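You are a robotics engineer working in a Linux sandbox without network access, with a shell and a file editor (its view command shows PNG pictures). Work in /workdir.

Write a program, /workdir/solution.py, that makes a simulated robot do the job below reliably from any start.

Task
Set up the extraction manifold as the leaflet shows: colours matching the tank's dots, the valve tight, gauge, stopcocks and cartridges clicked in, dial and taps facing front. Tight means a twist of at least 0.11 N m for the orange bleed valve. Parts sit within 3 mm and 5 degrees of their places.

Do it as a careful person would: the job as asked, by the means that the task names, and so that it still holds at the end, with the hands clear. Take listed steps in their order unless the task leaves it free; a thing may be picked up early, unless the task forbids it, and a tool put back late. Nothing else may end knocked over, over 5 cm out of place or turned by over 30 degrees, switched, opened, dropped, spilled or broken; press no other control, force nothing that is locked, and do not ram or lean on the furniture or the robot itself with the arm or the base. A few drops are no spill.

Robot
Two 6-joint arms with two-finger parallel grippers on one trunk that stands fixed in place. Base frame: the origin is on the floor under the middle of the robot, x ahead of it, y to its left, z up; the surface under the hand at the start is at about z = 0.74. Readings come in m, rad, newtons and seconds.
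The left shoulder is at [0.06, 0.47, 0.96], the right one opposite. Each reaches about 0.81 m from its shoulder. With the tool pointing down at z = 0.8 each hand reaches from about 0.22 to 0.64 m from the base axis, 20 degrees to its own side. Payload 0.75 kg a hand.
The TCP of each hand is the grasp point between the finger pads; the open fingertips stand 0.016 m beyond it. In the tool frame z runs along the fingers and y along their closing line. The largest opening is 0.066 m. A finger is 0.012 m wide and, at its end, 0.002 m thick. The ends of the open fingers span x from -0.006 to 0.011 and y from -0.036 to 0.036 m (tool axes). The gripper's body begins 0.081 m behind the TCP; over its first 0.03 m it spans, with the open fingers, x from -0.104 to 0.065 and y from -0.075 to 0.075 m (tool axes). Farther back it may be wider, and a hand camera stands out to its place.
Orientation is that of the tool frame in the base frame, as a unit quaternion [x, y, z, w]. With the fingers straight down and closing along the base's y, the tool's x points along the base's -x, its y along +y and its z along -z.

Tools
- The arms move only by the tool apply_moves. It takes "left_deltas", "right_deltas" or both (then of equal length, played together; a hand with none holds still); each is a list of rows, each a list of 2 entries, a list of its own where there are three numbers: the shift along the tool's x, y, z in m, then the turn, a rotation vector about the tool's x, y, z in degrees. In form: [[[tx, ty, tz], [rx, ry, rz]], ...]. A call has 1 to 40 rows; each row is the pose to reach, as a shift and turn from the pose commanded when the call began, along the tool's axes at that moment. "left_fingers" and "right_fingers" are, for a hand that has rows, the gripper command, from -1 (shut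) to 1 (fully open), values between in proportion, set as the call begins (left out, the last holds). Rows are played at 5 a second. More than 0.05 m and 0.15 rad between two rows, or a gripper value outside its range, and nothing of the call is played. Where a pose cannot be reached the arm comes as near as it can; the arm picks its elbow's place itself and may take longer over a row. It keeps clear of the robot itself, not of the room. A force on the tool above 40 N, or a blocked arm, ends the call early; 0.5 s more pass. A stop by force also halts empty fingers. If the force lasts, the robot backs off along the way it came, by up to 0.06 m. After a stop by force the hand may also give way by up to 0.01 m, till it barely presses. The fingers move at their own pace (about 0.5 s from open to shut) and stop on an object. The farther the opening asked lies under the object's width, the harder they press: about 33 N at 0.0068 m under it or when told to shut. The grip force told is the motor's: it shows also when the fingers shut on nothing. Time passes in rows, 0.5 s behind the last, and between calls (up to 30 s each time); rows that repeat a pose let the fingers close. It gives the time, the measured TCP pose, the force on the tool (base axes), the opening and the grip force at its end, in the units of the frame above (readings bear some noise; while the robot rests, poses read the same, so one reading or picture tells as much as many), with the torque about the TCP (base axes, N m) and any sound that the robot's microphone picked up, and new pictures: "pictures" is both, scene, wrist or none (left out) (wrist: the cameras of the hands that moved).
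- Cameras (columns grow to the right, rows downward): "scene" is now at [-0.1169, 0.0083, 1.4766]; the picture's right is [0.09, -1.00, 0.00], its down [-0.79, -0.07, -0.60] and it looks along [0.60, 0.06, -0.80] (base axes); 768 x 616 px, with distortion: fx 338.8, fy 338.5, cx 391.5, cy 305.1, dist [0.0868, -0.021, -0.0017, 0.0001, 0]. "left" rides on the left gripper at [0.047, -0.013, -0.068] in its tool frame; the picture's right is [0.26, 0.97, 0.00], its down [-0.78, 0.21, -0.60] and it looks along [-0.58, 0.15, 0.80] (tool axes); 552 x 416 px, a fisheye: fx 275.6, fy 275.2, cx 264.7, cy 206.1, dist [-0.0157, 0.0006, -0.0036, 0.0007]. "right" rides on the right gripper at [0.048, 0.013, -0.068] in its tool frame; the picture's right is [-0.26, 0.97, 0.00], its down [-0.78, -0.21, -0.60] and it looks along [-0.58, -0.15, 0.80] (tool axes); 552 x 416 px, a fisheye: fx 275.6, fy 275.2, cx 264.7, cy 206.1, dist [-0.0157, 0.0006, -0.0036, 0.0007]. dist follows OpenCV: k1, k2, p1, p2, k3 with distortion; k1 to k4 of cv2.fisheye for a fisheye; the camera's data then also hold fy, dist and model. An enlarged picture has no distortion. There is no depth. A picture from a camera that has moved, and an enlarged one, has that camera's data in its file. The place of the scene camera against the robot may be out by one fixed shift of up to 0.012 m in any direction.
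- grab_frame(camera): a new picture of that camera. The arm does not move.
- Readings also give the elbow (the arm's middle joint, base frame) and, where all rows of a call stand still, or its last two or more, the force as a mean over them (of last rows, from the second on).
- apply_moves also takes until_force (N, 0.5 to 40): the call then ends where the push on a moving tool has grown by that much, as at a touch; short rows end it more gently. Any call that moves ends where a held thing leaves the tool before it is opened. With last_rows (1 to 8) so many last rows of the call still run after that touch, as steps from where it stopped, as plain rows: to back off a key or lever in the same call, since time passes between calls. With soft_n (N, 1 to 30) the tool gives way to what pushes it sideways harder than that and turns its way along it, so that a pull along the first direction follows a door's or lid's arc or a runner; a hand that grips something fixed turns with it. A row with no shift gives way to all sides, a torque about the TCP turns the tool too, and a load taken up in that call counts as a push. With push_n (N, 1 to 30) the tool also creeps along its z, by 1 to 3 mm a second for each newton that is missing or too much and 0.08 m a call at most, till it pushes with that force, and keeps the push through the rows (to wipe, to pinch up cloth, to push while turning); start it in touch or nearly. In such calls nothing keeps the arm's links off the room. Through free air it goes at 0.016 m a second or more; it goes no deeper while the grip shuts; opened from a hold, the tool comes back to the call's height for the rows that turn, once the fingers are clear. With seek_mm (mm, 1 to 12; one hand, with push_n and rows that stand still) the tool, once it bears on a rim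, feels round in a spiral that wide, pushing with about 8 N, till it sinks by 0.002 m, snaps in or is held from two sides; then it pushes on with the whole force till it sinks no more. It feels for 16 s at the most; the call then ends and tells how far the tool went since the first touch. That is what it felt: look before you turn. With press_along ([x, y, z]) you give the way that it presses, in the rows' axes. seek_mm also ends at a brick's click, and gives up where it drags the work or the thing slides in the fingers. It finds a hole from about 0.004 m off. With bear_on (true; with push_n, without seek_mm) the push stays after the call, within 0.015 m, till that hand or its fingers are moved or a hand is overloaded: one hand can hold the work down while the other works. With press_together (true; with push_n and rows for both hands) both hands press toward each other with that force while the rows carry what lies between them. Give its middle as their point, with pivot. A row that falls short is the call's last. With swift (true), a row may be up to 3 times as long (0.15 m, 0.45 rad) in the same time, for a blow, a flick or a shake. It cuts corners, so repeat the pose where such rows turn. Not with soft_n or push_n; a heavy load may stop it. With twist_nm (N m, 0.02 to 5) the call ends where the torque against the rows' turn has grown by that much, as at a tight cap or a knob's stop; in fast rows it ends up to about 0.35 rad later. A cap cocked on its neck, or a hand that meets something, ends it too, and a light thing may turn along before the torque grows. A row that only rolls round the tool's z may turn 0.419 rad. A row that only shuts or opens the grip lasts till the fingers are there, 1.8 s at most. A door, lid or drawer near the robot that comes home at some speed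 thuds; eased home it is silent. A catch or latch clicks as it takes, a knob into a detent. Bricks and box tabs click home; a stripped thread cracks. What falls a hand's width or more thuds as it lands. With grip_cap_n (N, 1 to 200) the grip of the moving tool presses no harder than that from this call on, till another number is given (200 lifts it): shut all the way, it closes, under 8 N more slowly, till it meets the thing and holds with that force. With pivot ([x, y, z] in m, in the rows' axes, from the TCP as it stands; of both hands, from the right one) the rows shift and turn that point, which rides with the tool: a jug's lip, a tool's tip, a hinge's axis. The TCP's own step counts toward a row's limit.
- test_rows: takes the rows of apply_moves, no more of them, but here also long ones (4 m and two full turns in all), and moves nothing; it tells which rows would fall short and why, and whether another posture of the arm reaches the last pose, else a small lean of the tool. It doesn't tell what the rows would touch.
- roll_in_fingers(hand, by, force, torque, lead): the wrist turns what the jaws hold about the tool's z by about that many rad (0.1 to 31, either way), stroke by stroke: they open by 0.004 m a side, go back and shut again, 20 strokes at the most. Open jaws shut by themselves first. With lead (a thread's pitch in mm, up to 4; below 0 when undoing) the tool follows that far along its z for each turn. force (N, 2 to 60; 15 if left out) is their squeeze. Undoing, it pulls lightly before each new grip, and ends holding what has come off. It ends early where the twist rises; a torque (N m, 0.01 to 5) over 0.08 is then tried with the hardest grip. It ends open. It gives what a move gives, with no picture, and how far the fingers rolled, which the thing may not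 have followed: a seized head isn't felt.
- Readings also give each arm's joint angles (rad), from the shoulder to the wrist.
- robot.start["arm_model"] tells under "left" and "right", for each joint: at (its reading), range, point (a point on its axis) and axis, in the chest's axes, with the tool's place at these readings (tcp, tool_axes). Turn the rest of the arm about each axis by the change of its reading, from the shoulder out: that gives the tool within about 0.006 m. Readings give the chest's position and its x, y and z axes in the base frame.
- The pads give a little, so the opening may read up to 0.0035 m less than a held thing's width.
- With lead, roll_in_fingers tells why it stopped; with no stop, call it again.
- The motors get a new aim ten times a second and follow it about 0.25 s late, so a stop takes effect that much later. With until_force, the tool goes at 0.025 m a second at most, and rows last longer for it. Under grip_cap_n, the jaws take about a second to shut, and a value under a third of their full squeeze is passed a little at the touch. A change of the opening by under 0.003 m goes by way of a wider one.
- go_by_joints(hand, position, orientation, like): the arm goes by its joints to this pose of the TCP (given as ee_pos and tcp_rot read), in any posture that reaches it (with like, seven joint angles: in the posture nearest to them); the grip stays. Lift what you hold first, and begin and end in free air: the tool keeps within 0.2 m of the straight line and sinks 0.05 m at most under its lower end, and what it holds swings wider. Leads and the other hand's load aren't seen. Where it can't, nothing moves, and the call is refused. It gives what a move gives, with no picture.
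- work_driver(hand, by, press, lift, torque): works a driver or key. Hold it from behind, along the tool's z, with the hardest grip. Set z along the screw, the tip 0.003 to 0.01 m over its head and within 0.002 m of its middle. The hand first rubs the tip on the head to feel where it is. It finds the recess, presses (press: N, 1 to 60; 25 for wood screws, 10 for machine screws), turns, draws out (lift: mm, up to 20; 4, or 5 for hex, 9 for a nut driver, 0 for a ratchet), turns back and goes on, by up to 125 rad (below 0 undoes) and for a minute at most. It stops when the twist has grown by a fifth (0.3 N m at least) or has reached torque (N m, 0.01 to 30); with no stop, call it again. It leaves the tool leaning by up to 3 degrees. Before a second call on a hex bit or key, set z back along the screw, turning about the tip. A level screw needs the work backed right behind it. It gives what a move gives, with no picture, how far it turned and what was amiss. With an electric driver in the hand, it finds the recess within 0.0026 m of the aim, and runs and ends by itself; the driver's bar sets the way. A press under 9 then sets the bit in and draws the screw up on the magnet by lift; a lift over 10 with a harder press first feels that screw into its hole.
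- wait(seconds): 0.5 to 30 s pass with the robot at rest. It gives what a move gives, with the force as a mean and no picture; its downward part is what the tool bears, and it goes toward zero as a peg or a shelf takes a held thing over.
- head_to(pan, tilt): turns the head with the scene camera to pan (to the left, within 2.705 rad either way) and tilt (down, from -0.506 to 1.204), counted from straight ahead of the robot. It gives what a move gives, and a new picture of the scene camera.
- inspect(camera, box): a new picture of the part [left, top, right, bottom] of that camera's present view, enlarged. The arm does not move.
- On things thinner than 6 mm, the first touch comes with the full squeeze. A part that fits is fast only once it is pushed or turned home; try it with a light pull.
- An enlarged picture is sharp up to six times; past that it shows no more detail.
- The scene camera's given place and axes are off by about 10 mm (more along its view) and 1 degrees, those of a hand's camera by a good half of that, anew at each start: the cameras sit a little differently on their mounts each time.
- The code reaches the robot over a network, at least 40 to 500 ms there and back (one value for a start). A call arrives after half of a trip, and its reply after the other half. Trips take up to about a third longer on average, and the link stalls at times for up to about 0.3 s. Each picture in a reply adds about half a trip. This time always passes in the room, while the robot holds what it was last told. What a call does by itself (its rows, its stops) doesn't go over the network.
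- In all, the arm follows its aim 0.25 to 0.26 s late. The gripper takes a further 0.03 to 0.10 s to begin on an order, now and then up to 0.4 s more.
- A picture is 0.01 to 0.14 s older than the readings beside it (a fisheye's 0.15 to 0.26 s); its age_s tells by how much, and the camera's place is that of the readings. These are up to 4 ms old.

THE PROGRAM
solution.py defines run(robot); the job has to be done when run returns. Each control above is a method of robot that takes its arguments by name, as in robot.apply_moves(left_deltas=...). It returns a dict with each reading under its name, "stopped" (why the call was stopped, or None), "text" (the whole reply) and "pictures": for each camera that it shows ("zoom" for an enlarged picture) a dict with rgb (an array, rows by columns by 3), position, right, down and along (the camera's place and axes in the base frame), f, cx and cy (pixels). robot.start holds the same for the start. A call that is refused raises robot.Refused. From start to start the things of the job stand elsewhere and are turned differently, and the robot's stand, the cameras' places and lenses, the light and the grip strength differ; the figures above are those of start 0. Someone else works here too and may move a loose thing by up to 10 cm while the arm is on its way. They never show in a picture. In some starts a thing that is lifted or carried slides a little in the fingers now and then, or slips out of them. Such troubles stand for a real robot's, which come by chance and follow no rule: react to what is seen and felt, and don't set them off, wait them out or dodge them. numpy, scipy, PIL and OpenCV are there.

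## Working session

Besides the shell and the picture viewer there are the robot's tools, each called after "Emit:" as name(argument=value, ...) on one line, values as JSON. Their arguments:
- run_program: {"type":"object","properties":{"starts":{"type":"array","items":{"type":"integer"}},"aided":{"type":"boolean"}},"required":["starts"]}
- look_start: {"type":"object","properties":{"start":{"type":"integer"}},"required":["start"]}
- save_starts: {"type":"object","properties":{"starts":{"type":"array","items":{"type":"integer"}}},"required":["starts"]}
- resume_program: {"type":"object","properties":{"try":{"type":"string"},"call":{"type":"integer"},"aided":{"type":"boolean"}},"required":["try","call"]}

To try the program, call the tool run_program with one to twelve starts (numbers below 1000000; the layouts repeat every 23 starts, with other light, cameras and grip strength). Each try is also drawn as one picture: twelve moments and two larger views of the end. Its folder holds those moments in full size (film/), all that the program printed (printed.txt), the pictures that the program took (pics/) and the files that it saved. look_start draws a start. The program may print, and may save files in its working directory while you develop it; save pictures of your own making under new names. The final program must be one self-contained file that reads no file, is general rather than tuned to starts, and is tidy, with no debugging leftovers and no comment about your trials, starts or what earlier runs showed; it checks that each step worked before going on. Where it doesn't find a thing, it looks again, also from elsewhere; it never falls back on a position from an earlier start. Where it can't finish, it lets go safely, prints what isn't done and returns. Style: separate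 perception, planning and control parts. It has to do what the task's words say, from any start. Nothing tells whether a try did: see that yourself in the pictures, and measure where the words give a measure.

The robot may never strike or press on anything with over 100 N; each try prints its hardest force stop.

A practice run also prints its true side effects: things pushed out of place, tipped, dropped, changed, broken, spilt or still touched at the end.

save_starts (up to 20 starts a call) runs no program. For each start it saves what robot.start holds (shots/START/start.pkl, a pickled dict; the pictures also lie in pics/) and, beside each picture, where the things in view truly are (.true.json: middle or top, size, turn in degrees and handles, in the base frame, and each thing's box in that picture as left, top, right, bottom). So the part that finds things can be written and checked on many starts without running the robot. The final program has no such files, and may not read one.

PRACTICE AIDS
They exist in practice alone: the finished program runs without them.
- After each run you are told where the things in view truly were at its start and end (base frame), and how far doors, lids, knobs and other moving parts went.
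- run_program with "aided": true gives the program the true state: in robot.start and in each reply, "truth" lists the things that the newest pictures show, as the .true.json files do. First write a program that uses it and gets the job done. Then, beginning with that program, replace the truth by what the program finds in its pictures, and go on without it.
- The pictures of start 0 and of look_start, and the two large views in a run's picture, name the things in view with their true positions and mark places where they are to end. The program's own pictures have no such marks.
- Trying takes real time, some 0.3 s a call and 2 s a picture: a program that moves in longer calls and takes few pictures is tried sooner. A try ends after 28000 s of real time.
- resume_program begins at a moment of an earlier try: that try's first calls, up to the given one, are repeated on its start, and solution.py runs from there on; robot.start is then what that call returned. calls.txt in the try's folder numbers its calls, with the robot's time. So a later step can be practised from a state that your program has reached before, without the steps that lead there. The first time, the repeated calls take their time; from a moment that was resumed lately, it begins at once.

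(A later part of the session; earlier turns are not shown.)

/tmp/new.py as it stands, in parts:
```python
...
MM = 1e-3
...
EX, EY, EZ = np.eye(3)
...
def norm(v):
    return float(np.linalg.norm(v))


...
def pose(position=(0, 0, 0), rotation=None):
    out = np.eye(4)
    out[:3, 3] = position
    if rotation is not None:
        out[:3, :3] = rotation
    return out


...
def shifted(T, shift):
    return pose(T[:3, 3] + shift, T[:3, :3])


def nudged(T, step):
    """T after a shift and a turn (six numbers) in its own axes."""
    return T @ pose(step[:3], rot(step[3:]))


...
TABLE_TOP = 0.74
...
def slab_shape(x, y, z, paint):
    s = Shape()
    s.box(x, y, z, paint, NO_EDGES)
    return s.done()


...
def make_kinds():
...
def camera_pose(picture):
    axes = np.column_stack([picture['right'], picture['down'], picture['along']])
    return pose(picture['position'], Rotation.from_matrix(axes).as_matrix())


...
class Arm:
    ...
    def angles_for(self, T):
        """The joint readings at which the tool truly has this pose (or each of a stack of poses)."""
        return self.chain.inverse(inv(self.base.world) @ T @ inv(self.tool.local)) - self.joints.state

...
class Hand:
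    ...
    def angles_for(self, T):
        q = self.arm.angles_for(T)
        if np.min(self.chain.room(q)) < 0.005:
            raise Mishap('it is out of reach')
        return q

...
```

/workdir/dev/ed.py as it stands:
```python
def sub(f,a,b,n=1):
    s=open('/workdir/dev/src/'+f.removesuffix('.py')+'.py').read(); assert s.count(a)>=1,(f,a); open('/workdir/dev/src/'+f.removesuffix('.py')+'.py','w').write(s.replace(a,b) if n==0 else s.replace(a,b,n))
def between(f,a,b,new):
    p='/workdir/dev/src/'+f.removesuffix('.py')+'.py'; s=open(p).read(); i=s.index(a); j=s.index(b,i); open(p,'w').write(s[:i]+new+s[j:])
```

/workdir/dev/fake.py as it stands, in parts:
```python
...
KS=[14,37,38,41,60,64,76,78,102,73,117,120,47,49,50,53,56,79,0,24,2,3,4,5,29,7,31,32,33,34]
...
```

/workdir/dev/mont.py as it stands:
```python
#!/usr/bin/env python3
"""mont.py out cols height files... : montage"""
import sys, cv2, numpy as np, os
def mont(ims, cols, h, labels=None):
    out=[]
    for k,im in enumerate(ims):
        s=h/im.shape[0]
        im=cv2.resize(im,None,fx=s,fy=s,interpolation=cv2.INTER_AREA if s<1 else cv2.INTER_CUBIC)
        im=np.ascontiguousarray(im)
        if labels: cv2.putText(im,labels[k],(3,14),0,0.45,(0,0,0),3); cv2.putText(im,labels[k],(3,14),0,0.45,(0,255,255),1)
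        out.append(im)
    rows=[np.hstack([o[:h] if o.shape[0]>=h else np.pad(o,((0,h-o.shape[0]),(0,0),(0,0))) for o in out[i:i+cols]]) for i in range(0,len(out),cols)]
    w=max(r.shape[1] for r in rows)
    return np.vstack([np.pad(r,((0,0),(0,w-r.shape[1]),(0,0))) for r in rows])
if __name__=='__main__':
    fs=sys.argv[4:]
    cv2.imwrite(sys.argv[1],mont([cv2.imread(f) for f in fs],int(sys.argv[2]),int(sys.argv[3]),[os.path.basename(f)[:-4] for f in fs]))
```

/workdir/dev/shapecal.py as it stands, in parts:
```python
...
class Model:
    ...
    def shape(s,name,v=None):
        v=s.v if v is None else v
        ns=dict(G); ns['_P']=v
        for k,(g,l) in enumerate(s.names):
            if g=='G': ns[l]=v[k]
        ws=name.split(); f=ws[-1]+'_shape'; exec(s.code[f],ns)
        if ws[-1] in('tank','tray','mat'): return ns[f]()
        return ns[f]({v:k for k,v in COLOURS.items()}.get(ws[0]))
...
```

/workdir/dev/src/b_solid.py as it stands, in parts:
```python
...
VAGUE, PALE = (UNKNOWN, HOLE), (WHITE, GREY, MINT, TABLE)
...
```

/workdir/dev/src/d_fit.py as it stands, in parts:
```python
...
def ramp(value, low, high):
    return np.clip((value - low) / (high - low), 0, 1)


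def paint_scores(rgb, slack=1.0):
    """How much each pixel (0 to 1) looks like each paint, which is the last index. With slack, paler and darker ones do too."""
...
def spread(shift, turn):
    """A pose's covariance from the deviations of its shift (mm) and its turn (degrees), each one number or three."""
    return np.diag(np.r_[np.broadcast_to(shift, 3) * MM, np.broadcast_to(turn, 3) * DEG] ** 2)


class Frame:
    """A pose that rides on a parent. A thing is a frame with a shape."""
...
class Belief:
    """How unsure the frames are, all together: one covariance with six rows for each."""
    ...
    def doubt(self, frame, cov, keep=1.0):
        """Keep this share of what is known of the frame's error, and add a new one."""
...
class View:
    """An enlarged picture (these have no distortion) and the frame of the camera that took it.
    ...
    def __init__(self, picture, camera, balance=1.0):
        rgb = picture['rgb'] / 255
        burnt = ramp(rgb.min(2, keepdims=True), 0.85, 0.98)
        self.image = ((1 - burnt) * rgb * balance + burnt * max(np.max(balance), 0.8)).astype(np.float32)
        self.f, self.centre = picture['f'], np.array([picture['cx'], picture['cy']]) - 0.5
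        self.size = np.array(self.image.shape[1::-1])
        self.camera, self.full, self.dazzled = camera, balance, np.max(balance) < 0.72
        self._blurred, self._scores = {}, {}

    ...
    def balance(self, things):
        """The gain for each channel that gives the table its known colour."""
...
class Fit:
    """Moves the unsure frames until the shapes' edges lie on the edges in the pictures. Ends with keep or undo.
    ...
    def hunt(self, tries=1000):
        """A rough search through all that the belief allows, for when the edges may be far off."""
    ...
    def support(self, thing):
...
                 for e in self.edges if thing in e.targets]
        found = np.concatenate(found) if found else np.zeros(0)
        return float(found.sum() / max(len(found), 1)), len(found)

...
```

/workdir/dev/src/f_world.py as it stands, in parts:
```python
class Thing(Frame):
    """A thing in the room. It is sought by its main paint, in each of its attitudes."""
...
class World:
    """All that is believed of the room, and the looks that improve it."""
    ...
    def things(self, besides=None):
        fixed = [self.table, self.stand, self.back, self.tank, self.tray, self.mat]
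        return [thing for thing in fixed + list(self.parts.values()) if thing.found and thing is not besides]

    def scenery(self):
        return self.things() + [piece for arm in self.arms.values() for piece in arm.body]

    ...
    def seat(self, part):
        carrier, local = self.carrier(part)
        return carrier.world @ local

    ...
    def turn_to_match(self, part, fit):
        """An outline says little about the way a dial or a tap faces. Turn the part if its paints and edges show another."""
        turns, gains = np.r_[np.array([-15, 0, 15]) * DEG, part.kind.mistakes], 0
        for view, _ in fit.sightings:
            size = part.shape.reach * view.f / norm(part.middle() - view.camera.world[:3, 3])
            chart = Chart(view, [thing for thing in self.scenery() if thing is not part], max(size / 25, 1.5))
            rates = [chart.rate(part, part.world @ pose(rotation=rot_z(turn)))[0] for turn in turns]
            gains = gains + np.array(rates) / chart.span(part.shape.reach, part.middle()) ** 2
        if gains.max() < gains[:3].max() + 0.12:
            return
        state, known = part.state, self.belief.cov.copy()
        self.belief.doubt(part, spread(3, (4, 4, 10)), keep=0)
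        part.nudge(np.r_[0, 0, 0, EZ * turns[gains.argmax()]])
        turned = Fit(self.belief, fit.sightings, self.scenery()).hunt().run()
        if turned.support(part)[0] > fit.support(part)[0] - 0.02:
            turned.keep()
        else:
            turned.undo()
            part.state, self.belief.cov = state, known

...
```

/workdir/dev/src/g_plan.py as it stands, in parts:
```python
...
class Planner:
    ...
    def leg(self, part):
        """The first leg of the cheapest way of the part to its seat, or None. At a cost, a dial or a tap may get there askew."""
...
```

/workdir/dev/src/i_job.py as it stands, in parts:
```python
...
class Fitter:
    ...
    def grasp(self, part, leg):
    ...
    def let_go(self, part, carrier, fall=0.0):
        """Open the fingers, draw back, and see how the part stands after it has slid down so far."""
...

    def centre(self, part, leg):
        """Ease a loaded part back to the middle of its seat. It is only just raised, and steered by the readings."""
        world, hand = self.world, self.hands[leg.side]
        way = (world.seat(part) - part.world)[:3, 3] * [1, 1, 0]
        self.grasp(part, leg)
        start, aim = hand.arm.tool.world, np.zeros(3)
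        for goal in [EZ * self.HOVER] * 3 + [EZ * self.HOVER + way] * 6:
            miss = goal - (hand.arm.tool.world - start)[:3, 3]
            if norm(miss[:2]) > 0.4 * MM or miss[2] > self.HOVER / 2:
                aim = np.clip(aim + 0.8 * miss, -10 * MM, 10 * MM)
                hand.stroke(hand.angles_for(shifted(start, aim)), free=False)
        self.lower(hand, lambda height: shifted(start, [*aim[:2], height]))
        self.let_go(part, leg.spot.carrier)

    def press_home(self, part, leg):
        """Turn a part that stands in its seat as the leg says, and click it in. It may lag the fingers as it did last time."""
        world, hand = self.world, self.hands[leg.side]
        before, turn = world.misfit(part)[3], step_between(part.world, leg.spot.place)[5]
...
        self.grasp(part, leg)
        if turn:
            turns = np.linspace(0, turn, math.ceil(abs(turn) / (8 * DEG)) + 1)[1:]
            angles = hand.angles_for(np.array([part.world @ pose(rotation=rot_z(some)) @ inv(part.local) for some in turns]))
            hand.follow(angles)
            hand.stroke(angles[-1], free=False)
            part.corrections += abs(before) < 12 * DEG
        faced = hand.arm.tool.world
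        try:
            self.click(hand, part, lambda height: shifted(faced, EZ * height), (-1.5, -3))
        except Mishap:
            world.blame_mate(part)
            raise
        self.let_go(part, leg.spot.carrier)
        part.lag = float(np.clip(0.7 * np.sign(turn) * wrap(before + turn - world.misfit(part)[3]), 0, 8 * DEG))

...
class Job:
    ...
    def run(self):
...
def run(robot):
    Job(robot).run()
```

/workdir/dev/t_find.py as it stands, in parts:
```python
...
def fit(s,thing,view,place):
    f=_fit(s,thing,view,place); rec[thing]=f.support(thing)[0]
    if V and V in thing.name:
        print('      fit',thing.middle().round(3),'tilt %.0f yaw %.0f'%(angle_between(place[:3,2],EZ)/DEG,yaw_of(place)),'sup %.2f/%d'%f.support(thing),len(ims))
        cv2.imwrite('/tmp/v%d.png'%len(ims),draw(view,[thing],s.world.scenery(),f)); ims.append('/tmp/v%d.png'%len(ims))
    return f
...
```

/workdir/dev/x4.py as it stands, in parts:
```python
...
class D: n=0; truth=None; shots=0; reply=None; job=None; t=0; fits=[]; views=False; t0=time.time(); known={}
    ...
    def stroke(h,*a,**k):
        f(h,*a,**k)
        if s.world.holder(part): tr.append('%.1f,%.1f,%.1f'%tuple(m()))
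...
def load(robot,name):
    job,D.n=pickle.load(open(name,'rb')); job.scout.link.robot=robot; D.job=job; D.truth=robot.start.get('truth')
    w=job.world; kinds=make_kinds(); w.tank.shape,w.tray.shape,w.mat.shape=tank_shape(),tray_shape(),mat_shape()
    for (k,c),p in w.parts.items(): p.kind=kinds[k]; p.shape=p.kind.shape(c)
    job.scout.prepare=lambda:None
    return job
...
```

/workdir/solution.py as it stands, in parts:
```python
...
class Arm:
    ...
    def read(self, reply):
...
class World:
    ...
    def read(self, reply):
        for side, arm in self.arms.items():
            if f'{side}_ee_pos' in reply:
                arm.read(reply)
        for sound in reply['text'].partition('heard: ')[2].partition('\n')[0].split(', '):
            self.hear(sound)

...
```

```bash
cd /workdir && for r in 044 046 048 051; do grep -H "^END" runs/${r}_*/log.txt | sed 's/runs.//; s/.log.txt//' | cut -c1-70 | tr '\n' ';'; echo; done; python3 - <<'E'
import glob,os,time
for d in sorted(glob.glob('/workdir/runs/05*')+glob.glob('/workdir/runs/048*')):
    ts=[os.path.getmtime(f) for f in glob.glob(d+'/**',recursive=True) if os.path.isfile(f)]
    print(os.path.basename(d),time.strftime('%H:%M:%S',time.gmtime(min(ts))),time.strftime('%H:%M:%S',time.gmtime(max(ts))),len(glob.glob(d+'/pics/*.png')),sum(1 for _ in open(d+'/calls.txt')))
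E
grep SEATED runs/051_start22/log.txt | cut -c1-50 | tr '\n' ';'; uptime; lscpu | grep "Model name"
```

```text
044_start49:END call 803 t 1096 real 2169 cpu 144 undone ['valve', 'ga;044_start53:END call 692 t 1182 real 2202 cpu 132 undone ['rack', 'red;044_start56:END call 716 t 1038 real 2175 cpu 242 undone ['rack', 'red;044_start80:END call 827 t 1200 real 2174 cpu 137 undone ['rack', 'red;
046_start102:END call 1212 t 1913 real 2530 cpu 302 undone [];046_start103:END call 1056 t 1540 real 2074 cpu 195 undone [];046_start70:END call 1075 t 1416 real 1983 cpu 197 undone [];046_start72:END call 1258 t 1740 real 2457 cpu 235 undone ['red stopco;046_start73:END call 1078 t 1728 real 2337 cpu 276 undone [];046_start75:END call 986 t 1635 real 2096 cpu 197 undone [];046_start76:END call 1106 t 1576 real 2172 cpu 238 undone [];046_start78:END call 1201 t 1698 real 2386 cpu 316 undone [];
048_start12:END call 1027 t 1416 real 2273 cpu 258 undone [];048_start13:END call 1089 t 1826 real 2638 cpu 234 undone [];048_start14:END call 1045 t 1817 real 2676 cpu 365 undone ['lid', 'red;048_start15:END call 1091 t 1644 real 2500 cpu 251 undone [];048_start16:END call 1177 t 1603 real 2471 cpu 199 undone [];048_start17:END call 1174 t 1696 real 2636 cpu 304 undone [];048_start18:END call 1205 t 1885 real 2742 cpu 310 undone [];048_start19:END call 1018 t 1595 real 2440 cpu 223 undone [];
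051_start22:END call 1298 t 1522 real 2854 cpu 110 undone [];051_start83:END call 1258 t 1802 real 3270 cpu 122 undone [];
048_start12 00:00:00 10:31:23 0 1027
048_start13 00:00:00 10:38:20 0 1089
048_start14 00:00:00 10:38:05 0 1045
048_start15 00:00:00 10:36:06 0 1091
048_start16 00:00:00 10:34:41 0 1177
048_start17 00:00:00 10:37:26 0 1174
048_start18 00:00:00 10:40:09 0 1205
048_start19 00:00:00 10:35:01 0 1018
050_start104 00:00:00 14:08:42 266 1230
050_start109 00:00:00 14:02:50 252 1236
050_start20 00:00:00 13:51:34 195 940
050_start21 00:00:00 14:02:50 220 1155
050_start22 00:00:00 14:40:31 551 2018
050_start83 00:00:00 14:11:43 323 1307
050_start92 00:00:00 13:59:51 236 1121
050_start94 00:00:00 14:18:41 269 1351
050_start97 00:00:00 14:02:44 225 1141
050_start99 00:00:00 13:55:24 206 1061
051_start22 00:00:00 15:57:34 235 1298
051_start83 00:00:00 16:04:29 254 1258
SEATED call 356 t 507 real 903 valve misfit 0.1 -0;SEATED call 393 t 546 real 984 gauge misfit 1.1 -0;SEATED call 490 t 644 real 1172 rack misfit 1.0 -0;SEATED call 532 t 693 real 1276 red tube misfit 0.;SEATED call 572 t 732 real 1360 yellow tube misfit;SEATED call 608 t 768 real 1435 green tube misfit ;SEATED call 656 t 814 real 1534 blue tube misfit 0;SEATED call 683 t 840 real 1586 rack misfit 1.7 -0;SEATED call 756 t 920 real 1731 lid misfit 0.7 0.0;SEATED call 788 t 959 real 1806 yellow stopcock mi;SEATED call 824 t 1003 real 1894 blue stopcock mis;SEATED call 923 t 1119 real 2125 green stopcock mi;SEATED call 988 t 1192 real 2270 red stopcock misf;SEATED call 991 t 1197 real 2277 lid misfit 0.7 0.;SEATED call 1014 t 1221 real 2322 red stopcock mis;SEATED call 1031 t 1241 real 2356 green stopcock m;SEATED call 1047 t 1256 real 2385 blue stopcock mi;SEATED call 1063 t 1271 real 2414 yellow stopcock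 ;SEATED call 1066 t 1276 real 2422 lid misfit 0.3 0;SEATED call 1121 t 1333 real 2520 red cartridge mi;SEATED call 1148 t 1364 real 2568 red stopcock mis;SEATED call 1190 t 1409 real 2649 yellow cartridge;SEATED call 1229 t 1447 real 2722 green cartridge ;SEATED call 1242 t 1461 real 2745 green stopcock m;SEATED call 1275 t 1495 real 2808 blue cartridge m;SEATED call 1295 t 1516 real 2847 blue stopcock mi;SEATED call 1298 t 1522 real 2854 lid misfit 1.3 0; 16:07:04 up  3:40,  0 users,  load average: 0.08, 0.05, 0.06bash: lscpu: command not found
```

```bash
cd /workdir && sed -n 155,185p runs/051_start83/log.txt | cut -c1-200; echo; sed -n 182,196p runs/051_start22/log.txt | cut -c1-200; sed -n 8,12p runs/051_start83/log.txt | cut -c1-200
```

```text
SEATED call 768 t 1168 real 2137 green stopcock misfit 3.9 -2.3 3.0 -0.7 [0.53, 0.02, 0.879] -83.0 0
PLAN call 768 red stopcock right to [ 0.53 -0.02] tilt 0 SOCKET h 25 lean 30 pick 31@-225 put 30@61 gap 7.0  0.2s
  v129 ok 1/1 r stopcock 84/127 tray 100/15 f0 s3.5 [-0.6  0.6  0.6  0.6 -0.5  0.4] err [-4.3 -1.3 -0.6] tilt 0/1 yaw 0/0.4
  TURNED red stopcock -175.33 0.88 -> 0.88
  v130 ok 2/2 r stopcock 71/129 f89 s0.6 [  -0.1   -0.     0.4    0.1    1.4 -174.8] err [ 3.7 -1.4 -0.6] tilt 1/2 yaw 0/-174.2 alt 0.88 0.88
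PLAN call 779 red stopcock right to [ 0.53 -0.02] tilt 0 SOCKET h 25 lean 29 pick 31@-224 put 29@41 held  0.2s
  v131 ok 1/1 r+s stopcock 82/85,100/10 lid 91/133,98/44 f82 s3.8 [ 0.4 -0.5 -0.7 -1.3 -1.  -0.7] err [-4.4 -9.3  0.9] tilt 3/2 yaw -95/90.4
  v133 ok 1/1 r+s stopcock 80/91,100/11 lid 93/129,95/37 f85 s2.0 [ 0.2 -0.3 -0.4 -0.4 -0.1  0.2] err [-4.5 -9.4  0.3] tilt 4/0 yaw -94/90.9
  hover call 792 [-0.4  0.2  9.  -0.2  0.2  0.1] inhand [ 0.5 -0.8 -1.1 -1.7 -1.  -0.5] w 10.9 calls 13
  lower 0.1 calls 6 off [0.1 0.3]
  v135 ok 1/1 r+s stopcock 81/108,77/13 lid 95/104,97/30 f100 s1.4 [-0.1  0.2 -0.5 -0.8 -0.4  0.5] err [-3.4 -8.9  0.9] tilt 0/1 yaw -94/91.3
PLAN call 803 red stopcock left final h 27 lean 40 pick 41@-29 put 40@-113 gap 7.0  0.0s
  v137 ok 1/1 l stopcock 76/95 f0 s1.9 [-0.2  0.3  0.1  0.1  0.6 -2.2] err [-3.8 -8.9  1. ] tilt 0/1 yaw -94/89.1
  v138 ok 1/3 l stopcock 52/113 f80 s1.5 [ 0.6 -0.4  0.3 -2.1 -0.   4.3] err [-4.3 -9.2  0.7] tilt 2/3 yaw -85/93.1 alt 0.56 0.59 0.29
  TURNED red stopcock -179.97 0.69 -> 0.83
  v139 ok 6/6 l+s stopcock 81/94,88/33 lid 97/173,100/45 f100 s0.6 [  -0.     0.2   -0.2    0.1    1.  -179.6] err [-3.2 -0.5  0.4] tilt 2/1 yaw -171/-172.9 alt 0.69 0.69 0.69 0.69 0.71 0.83
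MISHAP call 822 red stopcock it has turned in the fingers | look < bring < place < step
PLAN call 824 red stopcock left to [ 0.53 -0.02] tilt 0 SOCKET h 27 lean 39 pick 37@-117 put 39@-34 held  0.1s
  v141 ok 1/5 l+s stopcock 55/103,100/3 lid 92/123,98/43 f61 s2.1 [-0.1 -0.   0.   0.3 -0.   0.1] err [-4.  -0.2  1.5] tilt 1/0 yaw -88/-89.6 alt 0.60 0.63 0.49 0.57 0.62
  v143 ok 1/5 l+s stopcock 62/104,100/2 lid 87/125,100/32 f61 s1.4 [-0.  -0.   0.1  0.3 -0.2 -0. ] err [-4.  -0.6  1.3] tilt 2/1 yaw -88/-89.3 alt 0.67 0.63 0.64 0.63 0.68
  hover call 845 [-0.1 -0.1 10.6 -0.1  0.  -0.2] inhand [-0.1 -0.1  0.1  0.5 -0.2  0.1] w 10.9 calls 21
  lower -0.0 calls 6 off [0.2 0. ]
  v145 ok 1/1 l+s stopcock 79/105,100/2 lid 77/111,100/21 f41 s1.8 [ 0.3 -0.1  0.4  2.1 -1.4 -0.5] err [-4.3 -0.2  1.5] tilt 0/3 yaw -88/-89.8
PLAN call 856 red stopcock left final h 25 lean 40 pick 42@-60 put 40@37 gap 7.0  0.0s
  v147 ok 1/1 l stopcock 83/109 f0 s2.1 [ 0.   0.1 -0.2 -1.   0.3  1.1] err [-4.1 -0.3  1.4] tilt 0/2 yaw -88/-88.7
  v148 ok 1/3 l stopcock 60/114 f92 s1.0 [-0.2  0.4 -0.1 -0.3  0.   0.2] err [-4.9 -1.2  0.7] tilt 0/1 yaw -88/-88.5 alt 0.64 0.63 0.64
  v149 ok 1/1 l+s stopcock 71/111,0/0 lid 92/120,95/38 f75 s3.2 [-0.3 -0.  -0.  -0.2  0.5  0.9] err [-3.1 -1.1  1. ] tilt 1/1 yaw 8/7.9
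  v151 ok 1/1 l+s stopcock 73/113,0/0 lid 90/116,89/19 f71 s1.1 [-0.1 -0.1  0.  -0.  -0.   0.2] err [-3.5 -1.   0.9] tilt 1/0 yaw 6/6.9
  hover call 884 [-0.1  0.2 10.  -0.1  0.1  0.1] inhand [-0.4 -0.3 -0.  -0.3  0.4  1.4] w 10.8 calls 17
   call 885 apply_moves ['the left tool went since the first touch: [-0.0004, 0.0001, -0.0008]', 'heard: snap', 'stopped in row 3 (left hand): it sank and bears again, or is held from two sides; the c
  click calls 1 off [ 0.2 -0.1  0. ]

PLAN call 923 red stopcock right final h 28 lean 50 pick 49@43 put 50@54 gap 7.0  0.1s
  v144 ok 1/1 r stopcock 78/102 tray 100/8 f0 s4.4 [ 0.8  0.6  0.7 -0.  -1.1  1.7] err [11.   0.9 -1. ] tilt 0/1 yaw -2/-0.5
  v145 ok 1/1 r stopcock 69/108 f88 s1.3 [ 1.5  0.1 -0.5 -0.3 -1.5 -1. ] err [12.3  1.3 -1.4] tilt 1/1 yaw -2/-1.3
  v146 ok 2/2 r+s stopcock 90/111,80/5 lid 90/112,90/31 f96 s4.4 [ -0.6  -0.   -0.1  -0.    0.8 -24.4] err [ 8.5  2.5 -0.5] tilt 2/1 yaw -17/-15.7 alt 0.55 0.92
MISHAP call 941 red stopcock it has turned in the fingers | look < bring < place < step
PLAN call 943 red stopcock right final ASKEW h 28 lean 49 pick 48@55 put 49@43 held  1.4s
  v148 ok 1/1 r+s stopcock 78/108,0/0 lid 91/109,100/7 f98 s1.2 [-0.   0.  -0.1 -0.1  0.1 -0.6] err [ 8.1  2.  -0.3] tilt 1/0 yaw -28/-28.2
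  v150 ok 1/1 r+s stopcock 78/117,0/0 lid 89/117,0/0 f98 s0.6 [ 0.   0.  -0.   0.1 -0.1 -0.4] err [ 8.9  2.2 -0.5] tilt 1/0 yaw -28/-27.8
  hover call 956 [-0.1 -0.4  9.4  0.  -0.  -0.3] inhand [ 0.   0.  -0.1  0.   0.1 -1.1] w 10.7 calls 13
   call 957 apply_moves ['the right tool went since the first touch: [0.0002, -0.0002, -0.0008]', 'heard: snap', 'stopped in row 3 (right hand): it sank and bears again, or is held from two sides; the
  click calls 1 off [ 0.6  0.7 -0.3]
  v152 ok 1/1 r+s stopcock 79/112,100/1 lid 85/103,100/11 f98 s3.1 [-1.2 -2.2  0.4  1.1  0.2 -0.5] err [ 9.   2.5 -0.8] tilt 0/2 yaw -27/-28.3
PLAN call 964 red stopcock left final h 25 lean 40 pick 40@-58 put 41@-21 gap 7.0  0.1s
  v154 ok 1/1 l stopcock 79/104 f0 s2.5 [-0.4 -0.4  0.1 -1.4  0.5  1.1] err [ 8.8  2.6 -0.7] tilt 0/0 yaw -27/-27.2
PRESS_HOME call 968 red stopcock fast True misfit [  0.1   0.1   0.4 -35.9]
  v6 ok 1/1 l rack 99/145 gauge 0/0 f0 s1.2 [ 0.6 -0.7  0.2 -0.  -0.2  0.1] err [-2.7 -5.  -2.4] tilt 9/9 yaw -140/-140.1
  v7 ok 1/1 r tank 43/171 f100 s4.9 [ 4.7  3.5 -0.  -0.   0.   0.3] 
  v8 FAIL 1/2 r tank 10/241 f95 s2.8 [0. 0. 0. 0. 0. 0.]  alt 0.23 0.55
  v9 ok 2/2 r tray 72/112 gauge 95/44 f50 s6.1 [-3.1  0.8  0.6  0.   0.  -0.2]  alt 0.87 0.84
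SURVEY call 61 tank [0.535 0.058 0.74 ] lost [] lying ['valve']
```

```bash
cd /workdir && PYTHONPATH=dev python3 - <<'E'
from ed import *
between('i_job','    def centre(self, part, leg):','    def press_home','''    def centre(self, part, leg):
        """Ease a loaded part back to the middle of its seat. It is only just raised, and let go once a stroke ends there."""
        world, hand = self.world, self.hands[leg.side]
        self.grasp(part, leg)
        start, aim = hand.arm.tool.world, EZ * self.HOVER
        for near in np.linspace(0.3, 1.2, 14) * MM:
            hand.stroke(hand.angles_for(shifted(start, aim)), free=False)
            off = (part.world - world.seat(part))[:3, 3]
            if norm(off[:2]) < near and off[2] < self.HOVER:
                break
            aim = np.clip(aim + 0.5 * (EZ * 2 * MM - off), -8 * MM, 8 * MM)
        self.let_go(part, leg.spot.carrier, max(off[2], 0))

''')
sub('f_world','''        if turned.support(part)[0] > fit.support(part)[0] - 0.02:
''','''        needed = 0.03 if any(view.dazzled for view, _ in fit.sightings) else -0.02
        if turned.support(part)[0] > fit.support(part)[0] + needed:
''')
E
export OPENBLAS_NUM_THREADS=1; sed -n 30,50p dev/fake.py; cat dev/t_find.py | head -30; python3 - <<'E'
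import sys; sys.path.insert(0,'/workdir/dev')
from fake import *
out=[]
for k in KS:
    m=pickle.load(open('/workdir/mosaics/%d.pkl'%k,'rb')); P=m['whole']; w=World.__new__(World); t=Thing('table', slab_shape((-550, 550), (-900, 900), (-40, 0), TABLE)); t.state=pose((0.55, 0, TABLE_TOP))
    out.append((round(View(P,Frame(camera_pose(P))).balance([t]).max(),2),k))
print(sorted(out))
E
```

```text
    r=FakeRobot(k); link=Link(r); w=World(link)
    for a in w.arms.values():
        a.joints.angles=a.chain.inverse(pose([0.27,0.42*SIDES[a.side],1.03],leaning(0,0.15))); T=a.chain.forward(a.angles)
        a.read({a.side+'_joint angles':np.insert(a.angles,2,0),a.side+'_ee_pos':T[:3,3],a.side+'_tcp_rot':Rotation.from_matrix(T[:3,:3]).as_quat(),a.side+'_gripper_width':.066})
    w.put(w.camera,camera_pose(r.whole),spread((9,9,18),0.7))
    w.eyes.balances['scene'] = w.eyes.zoom('scene', Finder.FIELD).balance([w.table]); Finder(w).chart_table()
    return r,w
exec(open('/workdir/dev/fake.py').read())
V=os.environ.get('V','')
def yaw_of(T):
    R=T[:3,:3]; return (math.atan2(R[1,0],R[0,0]) if abs(R[2,2])>.9 else math.atan2(R[1,2],R[0,2]))/DEG
_fit,_trial=Finder.fit,Finder.trial; rec={}; ims=[]
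def fit(s,thing,view,place):
    f=_fit(s,thing,view,place); rec[thing]=f.support(thing)[0]
    if V and V in thing.name:
        print('      fit',thing.middle().round(3),'tilt %.0f yaw %.0f'%(angle_between(place[:3,2],EZ)/DEG,yaw_of(place)),'sup %.2f/%d'%f.support(thing),len(ims))
        cv2.imwrite('/tmp/v%d.png'%len(ims),draw(view,[thing],s.world.scenery(),f)); ims.append('/tmp/v%d.png'%len(ims))
    return f
def trial(s,thing,view,point,last=None):
    b=_trial(s,thing,view,point,last); offers.setdefault(thing,[]).append(b[0])
    if V and V in thing.name: print('    trial',point.round(3),'%.0f'%b[0])
    return b
Finder.fit,Finder.trial=fit,trial
for k in [int(a) for a in sys.argv[1:]] or KS:
    r,w=fake_world(k); F=Finder(w); t0=time.time(); offers={}
    F.survey()
    ps={part_of(w,n):t for n,t in r.truth.items()}
    E={p:p.middle()-t['centre'] for p,t in ps.items() if p.found}; bias=np.median([e for p,e in E.items() if not p.bulky],0)
    print('==',k,'%.0fs'%(time.time()-t0),'pics',r.n,'bias',(bias/MM).round(0),*['%s %s'%(t.name,'%.2f'%rec[t] if t.found else 'NO') for t in (w.tank,w.tray,w.mat)],'min sup %.2f'%min(rec[p] for p in ps if p.found),'gauge',np.round(offers.get(w.parts['gauge',None],[])))
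    for p,t in ps.items():
        if not p.found: print('  MISSING',p.name); continue
        e=(E[p]-bias*(not p.bulky))/MM; tilt=angle_between(p.world[:3,2],EZ)/DEG; dy=wrap((yaw_of(p.world)-90-t['yaw'])*DEG)/DEG
        if p.kind.name=='rack': dy=(dy+90)%180-90
        if norm(e)>(45 if p.bulky else 5) or abs(tilt-t['tilt'])>6 or (abs(dy)>12 and not p.kind.round and t['tilt']<20): print('  ',p.name,'err',e.round(0),'tilt %.0f/%d'%(tilt,t['tilt']),'dyaw %.0f'%dy,'%.2f'%rec[p],np.round(offers[p]))
    sys.stdout.flush()
if ims: os.system('python3 /workdir/dev/mont.py /tmp/m.png 6 300 '+' '.join(ims[:24]))
[(np.float64(0.7), 73), (np.float64(0.74), 37), (np.float64(0.75), 64), (np.float64(0.76), 5), (np.float64(0.78), 32), (np.float64(0.8), 53), (np.float64(0.81), 117), (np.float64(0.83), 4), (np.float64(0.83), 76), (np.float64(0.83), 78), (np.float64(0.84), 7), (np.float64(0.85), 0), (np.float64(0.86), 3), (np.float64(0.87), 29), (np.float64(0.89), 47), (np.float64(0.9), 14), (np.float64(0.9), 102), (np.float64(0.91), 2), (np.float64(0.92), 56), (np.float64(0.93), 79), (np.float64(0.94), 33), (np.float64(0.95), 49), (np.float64(0.96), 24), (np.float64(0.98), 60), (np.float64(0.99), 120), (np.float64(1.01), 50), (np.float64(1.03), 41), (np.float64(1.04), 31), (np.float64(1.04), 38), (np.float64(1.08), 34)]
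```

```bash
cd /workdir && export OPENBLAS_NUM_THREADS=1; sed -i 's/np.max(balance) < 0.72/np.max(balance) < 0.80/' dev/src/d_fit.py; (timeout 200 python3 dev/t_find.py 73 > /tmp/a.txt 2>&1 & timeout 200 python3 dev/t_find.py 37 > /tmp/b.txt 2>&1; wait); cat /tmp/a.txt /tmp/b.txt; sed -i 's/np.max(balance) < 0.80/np.max(balance) < 0.68/' dev/src/d_fit.py; (timeout 200 python3 dev/t_find.py 73 > /tmp/a.txt 2>&1 & timeout 200 python3 dev/t_find.py 14 > /tmp/b.txt 2>&1; wait); cat /tmp/a.txt /tmp/b.txt; dev/build /tmp/new.py; python3 -m pyflakes /tmp/new.py 2>&1 | head -5; diff dev/solution_050.py /tmp/new.py | grep '^>' | cut -c1-135
```

```text
== 73 39s pics 19 bias [ 34. -14.  -1.] tank 0.98 tray 0.82 mat 0.95 min sup 0.45 gauge [830.   0.   0.   0. 830.]
   yellow cartridge err [ 22. -12. -33.] tilt 89/0 dyaw -37 0.45 [  0.   0. 333.   0. 124.]
== 37 40s pics 27 bias [ 1.  5. -0.] tank 0.99 tray 0.81 mat 0.97 min sup 0.69 gauge [570.   0.   0. 570.]
== 73 39s pics 20 bias [ 44. -10.  -1.] tank 0.85 tray 0.78 mat 0.91 min sup 0.69 gauge [824.   0.   0.   0. 834.]
== 14 41s pics 24 bias [14.  3. -1.] tank 0.93 tray 0.81 mat 0.96 min sup 0.77 gauge [535.   0.   0.   0. 535.]
2765 /tmp/new.py
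 lines over 130, longest 130
python3.13: No module named pyflakes
> VAGUE, PALE = (UNKNOWN, HOLE), (WHITE, GREY, MINT, TABLE)
>     """An enlarged picture (these have no distortion) and the frame of the camera that took it.
> 
>     A camera is dazzled where it shows the table nearly white.
>     """
>         self.camera, self.full, self.dazzled = camera, balance, np.max(balance) < 0.68
>     def scores(self, rgb, slack=1.0):
>         """Paint scores of the view's colours. To a dazzled camera pale paints look white, and full channels spoil the hue."""
>         scores = paint_scores(rgb, slack)
>         if self.dazzled:
>             scores = np.maximum(scores, paint_scores(rgb * (1 + ramp(rgb / self.full, 0.92, 0.98) * [0.4, 0.15, 0.3]), slack))
>             scores[..., PALE] = np.maximum(scores[..., PALE], scores[..., [WHITE]])
>         return scores
> 
>             self._scores[fine] = self.scores(cv2.resize(self.colours(None, 0.6), None, fx=1 / fine, fy=1 / fine,
>                                                         interpolation=cv2.INTER_AREA))
>         self.paints, self.blur = paint[1:, keep], (0.17 if view.dazzled else 0.1) * MM * view.f / distance[keep]
>         shaded = (self.paints == ROBOT).any(0) & (level.max(1) < 0.25)
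>         bleached = np.isin(self.paints, PALE + VAGUE).all(0) & ((rgb / self.view.full).min((1, 2)) > 0.85)
>         self.faint = shaded | (bleached & self.view.dazzled)
>         strict, mild, rows = self.view.scores(rgb), self.view.scores(rgb, self.SLACK), np.arange(len(self))
>         offsets, worth, blur = (np.concatenate([getattr(e, n) for e in self.edges]) for n in ('offsets', 'worth', 'blur'))
>         noise = np.hypot(max(0.45, reach / 20), blur)
>         """The share of the thing's edge points that were found, and their number. Those in shade or glare may lack."""
>         found = [e.matched[(e.owner == e.targets.index(thing)) & (e.matched | ~e.faint)]
>         self.shunned, self.failures, self.corrections, self.lag = [], 0, 0, 0.0
>         """Whether a part must stay in its seat: it is fast there, or it bears a cartridge or tubes."""
>         return part.fast or (part.name != 'lid' and bool(self.riders(part)))
>         part = targets[0]
>         if isinstance(part, Part) and len(part.kind.mistakes) and not (part.name == 'gauge' and self.holder(part)):
>             self.turn_to_match(part, best[1])
>         needed = 0.03 if any(view.dazzled for view, _ in fit.sightings) else -0.02
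>         if turned.support(part)[0] > fit.support(part)[0] + needed:
>         loose = [part for part in world.parts.values() if part.parent is None and not world.stuck(part)]
>     def measure_tap(self, stopcock):
>         """See anew how a seated stopcock faces. With the hands away, the scene camera tells that best, from the front."""
>         world, lid = self.world, stopcock.parent
>         if world.study([stopcock, lid], ['scene'], stopcock.points(), [{stopcock: spread(0.2, (0.5, 0.5, 8))}], least=0.55):
>             world.belief.observe(stopcock, lid, stopcock.world, stopcock.world, spread(1000, (60, 60, 0.8)))
> 
>         """A leg that turns a part in its seat toward the front, as far as goes well with one grasp; or None.
> 
>         A fingertip that slid round a stopcock as far as its tap would wedge behind it, so such grasps cost more.
>         """
>             taps = np.array([rot_z(slid)[0] for slid in np.linspace(0, np.sign(turn) * bite, 4)])
>             snags = 12 * ramp(np.abs(part.kind.grasps[:, :3, 1] @ taps.T).max(1), 0.82, 0.97) * (part.kind.name == 'stopcock')
>             cost, leg = self._search(part, [Spot(place, 0, world.carrier(part)[0], 0, True)], snags) or (0, None)
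>     def _search(self, part, spots, surcharges=0.0):
>         grasps, widths, prices = kind.grasps, kind.widths, kind.costs + surcharges
>         leans = np.arctan2(-grasps[:, 2, 0], -grasps[:, 2, 2])
>         blind = 3 * np.maximum(kind.lean_to_see - leans, 0) + 5 * kind.clicks * np.maximum(-10 * DEG - leans, 0)
>     HOVER, WATCH, ASIDE, ASKEW = 3.5 * MM, 14 * MM, 1.7 * MM, 3 * DEG
>     def sits_true(self, part):
>         """Whether a dial or a tap faces front, and a loaded rack is in the middle. After each correction less is asked."""
>         (aside, _, _, turn), leniency = self.world.misfit(part), min(part.corrections, 4)
>         if part.bulky and self.world.stuck(part):
>             return aside < self.ASIDE + leniency * 0.4 * MM
>         return abs(turn) < self.ASKEW + leniency * 0.3 * DEG
> 
>     def centre(self, part, leg):
>         """Ease a loaded part back to the middle of its seat. It is only just raised, and let go once a stroke ends there."""
>         world, hand = self.world, self.hands[leg.side]
>         self.grasp(part, leg)
>         start, aim = hand.arm.tool.world, EZ * self.HOVER
>         for near in np.linspace(0.3, 1.2, 14) * MM:
>             hand.stroke(hand.angles_for(shifted(start, aim)), free=False)
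>             off = (part.world - world.seat(part))[:3, 3]
>             if norm(off[:2]) < near and off[2] < self.HOVER:
>                 break
>             aim = np.clip(aim + 0.5 * (EZ * 2 * MM - off), -8 * MM, 8 * MM)
>         self.let_go(part, leg.spot.carrier, max(off[2], 0))
>         turn = 0.0 if self.sits_true(part) and not part.fast else turn + np.sign(turn) * part.lag
>             part.corrections += abs(before) < 12 * DEG
>         if home and fitter.sits_true(part):
>         settled = not held and (part.kind.clicks or world.stuck(part)) and fitter.in_seat(part)
>         part.corrections += settled and part.bulky
>                 (fitter.press_home if part.kind.clicks else fitter.centre)(part, leg)
>     def inspect(self, stage):
>         """After a stage, see whether what it may have disturbed still sits true. What does not is no longer seated."""
>         world, finder = self.world, self.scout.finder
>         parts = world.of_kind('rack') if stage == 'tube' else []
>         if stage in ('stopcock', 'cartridge'):
>             with contextlib.suppress(Mishap):
>                 self.mover.park(*SIDES)
>             finder.check_lid()
>             parts = [stopcock for stopcock in world.of_kind('stopcock') if stopcock.seated]
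>             for stopcock in parts:
>                 finder.measure_tap(stopcock)
>         for part in parts:
>             part.seated = part.seated and self.fitter.sits_true(part)
> 
>         for stage in self.ORDER:
>             for part in self.planner.order(self.world.of_kind(stage)):
>             for _ in range(3):
>                 self.inspect(stage)
>                 if all(part.seated for part in begun):
>                     break
>                 self.complete(begun, 2)
```

```bash
cd /workdir && export OPENBLAS_NUM_THREADS=1; cat > dev/t_dazzle.py <<'E'
import sys; sys.path.insert(0,'/workdir/dev')
from fake import *
kinds=make_kinds(); w=pickle.load(open('/workdir/mosaics/world4.pkl','rb')); out=[]
for (kk,c),p in w.parts.items(): p.kind=kinds[kk]; p.shape=p.kind.shape(c)
for fn in sorted(glob.glob('/workdir/runs/051_start83/view*.pkl')):
    v=pickle.load(open(fn,'rb'))
    if np.max(v['full'])>.7 or not v['targets'][0]: continue
    for t in w.things():
        if t.name in v['things']: t.state,t.parent=v['things'][t.name],None
    for h,a in w.arms.items():
        for b,T in zip(a.body,v['body'][h]): b.state,b.parent=T,None
    view=View(dict(rgb=v['image'],f=v['f'],cx=v['centre'][0]+.5,cy=v['centre'][1]+.5),Frame(v['cam'],Frame()),v['full']); view.image=(v['image']/255).astype(np.float32)
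    p=next(t for t in w.things() if t.name==v['targets'][0]); T=p.state.copy(); b=Belief(); b.doubt(p,spread(1.5,1.5)); p.state=nudged(T,np.array([.001,-.001,0,0,0,.02]))
    f=Fit(b,[(view,[p])],w.scenery()).hunt().run(); out.append('%s%s:%.0f'%(fn[-7:-4],p.name.split()[-1][:2],100*f.support(p)[0]))
print(' '.join(out))
E
python3 dev/t_dazzle.py; PYTHONPATH=dev python3 - <<'E'
from ed import *
sub('d_fit',"    A camera is dazzled where","    A hand's camera is dazzled where")
sub('d_fit','''        self.camera, self.full, self.dazzled = camera, balance, np.max(balance) < 0.68
''','''        self.camera, self.full, self.dazzled = camera, balance, bool(camera.parent and np.max(balance) < 0.68)
''')
sub('d_fit','''            scores = np.maximum(scores, paint_scores(rgb * (1 + ramp(rgb / self.full, 0.92, 0.98) * [0.4, 0.15, 0.3]), slack))
            scores[..., PALE] = np.maximum(scores[..., PALE], scores[..., [WHITE]])
''','''            filled = rgb / self.full
            scores = np.maximum(scores, paint_scores(rgb * (1 + ramp(filled, 0.92, 0.98) * [0.4, 0.15, 0.3]), slack))
            scores[..., PALE] = np.maximum(scores[..., PALE], ramp(filled.min(-1, keepdims=True), 0.68, 0.82))
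''')
E
python3 dev/t_dazzle.py
```

```text
007ta:71 008ta:33 009tr:38 010va:84 011va:97 012va:84 013va:89 014va:70 036ga:0 037ga:73 038ga:82 040ga:89 042ga:84 052tu:77 053tu:86 054tu:86 056tu:88 058tu:86 060tu:96 061tu:90 062tu:99 064tu:100 066tu:95 068tu:91 069tu:85 070tu:87 071tu:97 081tu:100 082tu:87 083tu:87 084tu:100 105st:73 106st:76 107st:78 109st:75 111st:80 121st:57 122st:62 123st:82 125st:79 127st:77 129st:71 130st:62 131st:78 133st:74 135st:79 155st:48 156st:54 157st:77 159st:65 161st:69 168st:90 169st:72 176ca:93 177ca:85 178ca:79 180ca:78 182ca:78 187ca:80 188ca:89 189ca:89 191ca:91 193ca:95 198ca:68 199ca:74 200ca:80 202ca:81 204ca:82 206st:100 207st:100 209ca:79 210ca:92 211ca:88 213ca:86 215ca:87 225st:100 226st:99
007ta:69 008ta:30 009tr:38 010va:84 011va:97 012va:84 013va:90 014va:69 036ga:0 037ga:75 038ga:82 040ga:90 042ga:81 052tu:77 053tu:86 054tu:86 056tu:88 058tu:86 060tu:96 061tu:90 062tu:99 064tu:100 066tu:95 068tu:91 069tu:77 070tu:80 071tu:97 081tu:100 082tu:87 083tu:87 084tu:100 105st:74 106st:76 107st:78 109st:75 111st:80 121st:57 122st:62 123st:82 125st:79 127st:77 129st:71 130st:61 131st:79 133st:75 135st:79 155st:47 156st:54 157st:77 159st:66 161st:69 168st:90 169st:72 176ca:93 177ca:85 178ca:79 180ca:76 182ca:78 187ca:80 188ca:89 189ca:89 191ca:91 193ca:95 198ca:68 199ca:73 200ca:80 202ca:81 204ca:82 206st:100 207st:100 209ca:78 210ca:92 211ca:88 213ca:88 215ca:86 225st:100 226st:99
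```

```bash
cd /workdir && grep "v36 \|v155 \|v156 " runs/051_start83/log.txt | cut -c1-170; dev/build && cp solution.py dev/solution_052.py && rm -rf dev/src_052 && cp -r dev/src dev/src_052 && python3 - <<'E'
import ast,builtins,sys
src=open('/workdir/solution.py').read(); t=ast.parse(src)
ns={}; exec(compile(src,'s','exec'),ns)
import symtable
def walk(s):
    for y in s.get_symbols():
        if y.is_global() and y.is_referenced() and y.get_name() not in ns and not hasattr(builtins,y.get_name()): print('undefined',y.get_name(),s.get_name())
    for c in s.get_children(): walk(c)
walk(symtable.symtable(src,'s','exec'))
attrs={n.attr for n in ast.walk(t) if isinstance(n,ast.Attribute)}|{n.id for n in ast.walk(t) if isinstance(n,ast.Name)}
print('unused',[n.name for n in ast.walk(t) if isinstance(n,ast.FunctionDef) and n.name not in attrs and not n.name.startswith('__')])
E
grep -n "faces_front\|\.twists\|\.shaded\|\.scale\b" solution.py
```

```text
  v36 ok 1/1 r gauge 97/100 tray 0/0 f100 s1.5 [-0.8  0.3  0.   0.  -0.1  0.3] err [-0.1 -3.7 -1.3] tilt 0/0 yaw 0/0.0
  v155 ok 1/1 r stopcock 73/111 tray 0/0 f0 s0.9 [ 0.1 -0.1  0.   0.  -0.3 -0.5] err [-4.5 -1.6 -0.9] tilt 0/0 yaw 0/-0.1
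  v156 ok 1/1 r stopcock 83/105 f95 s2.4 [ 1.8  1.6 -1.1  2.3 -0.1 -4.2] err [-4.2 -0.5 -2.6] tilt 2/2 yaw 0/-4.1
2766 solution.py
 lines over 130, longest 130
unused []
```

```bash
cd /workdir && python3 dev/mont.py /tmp/m.png 4 330 runs/051_start83/v036*.jpg runs/051_start83/v155*.jpg runs/051_start83/v008*.jpg runs/051_start83/v130*.jpg
```

```text
(no output)
```

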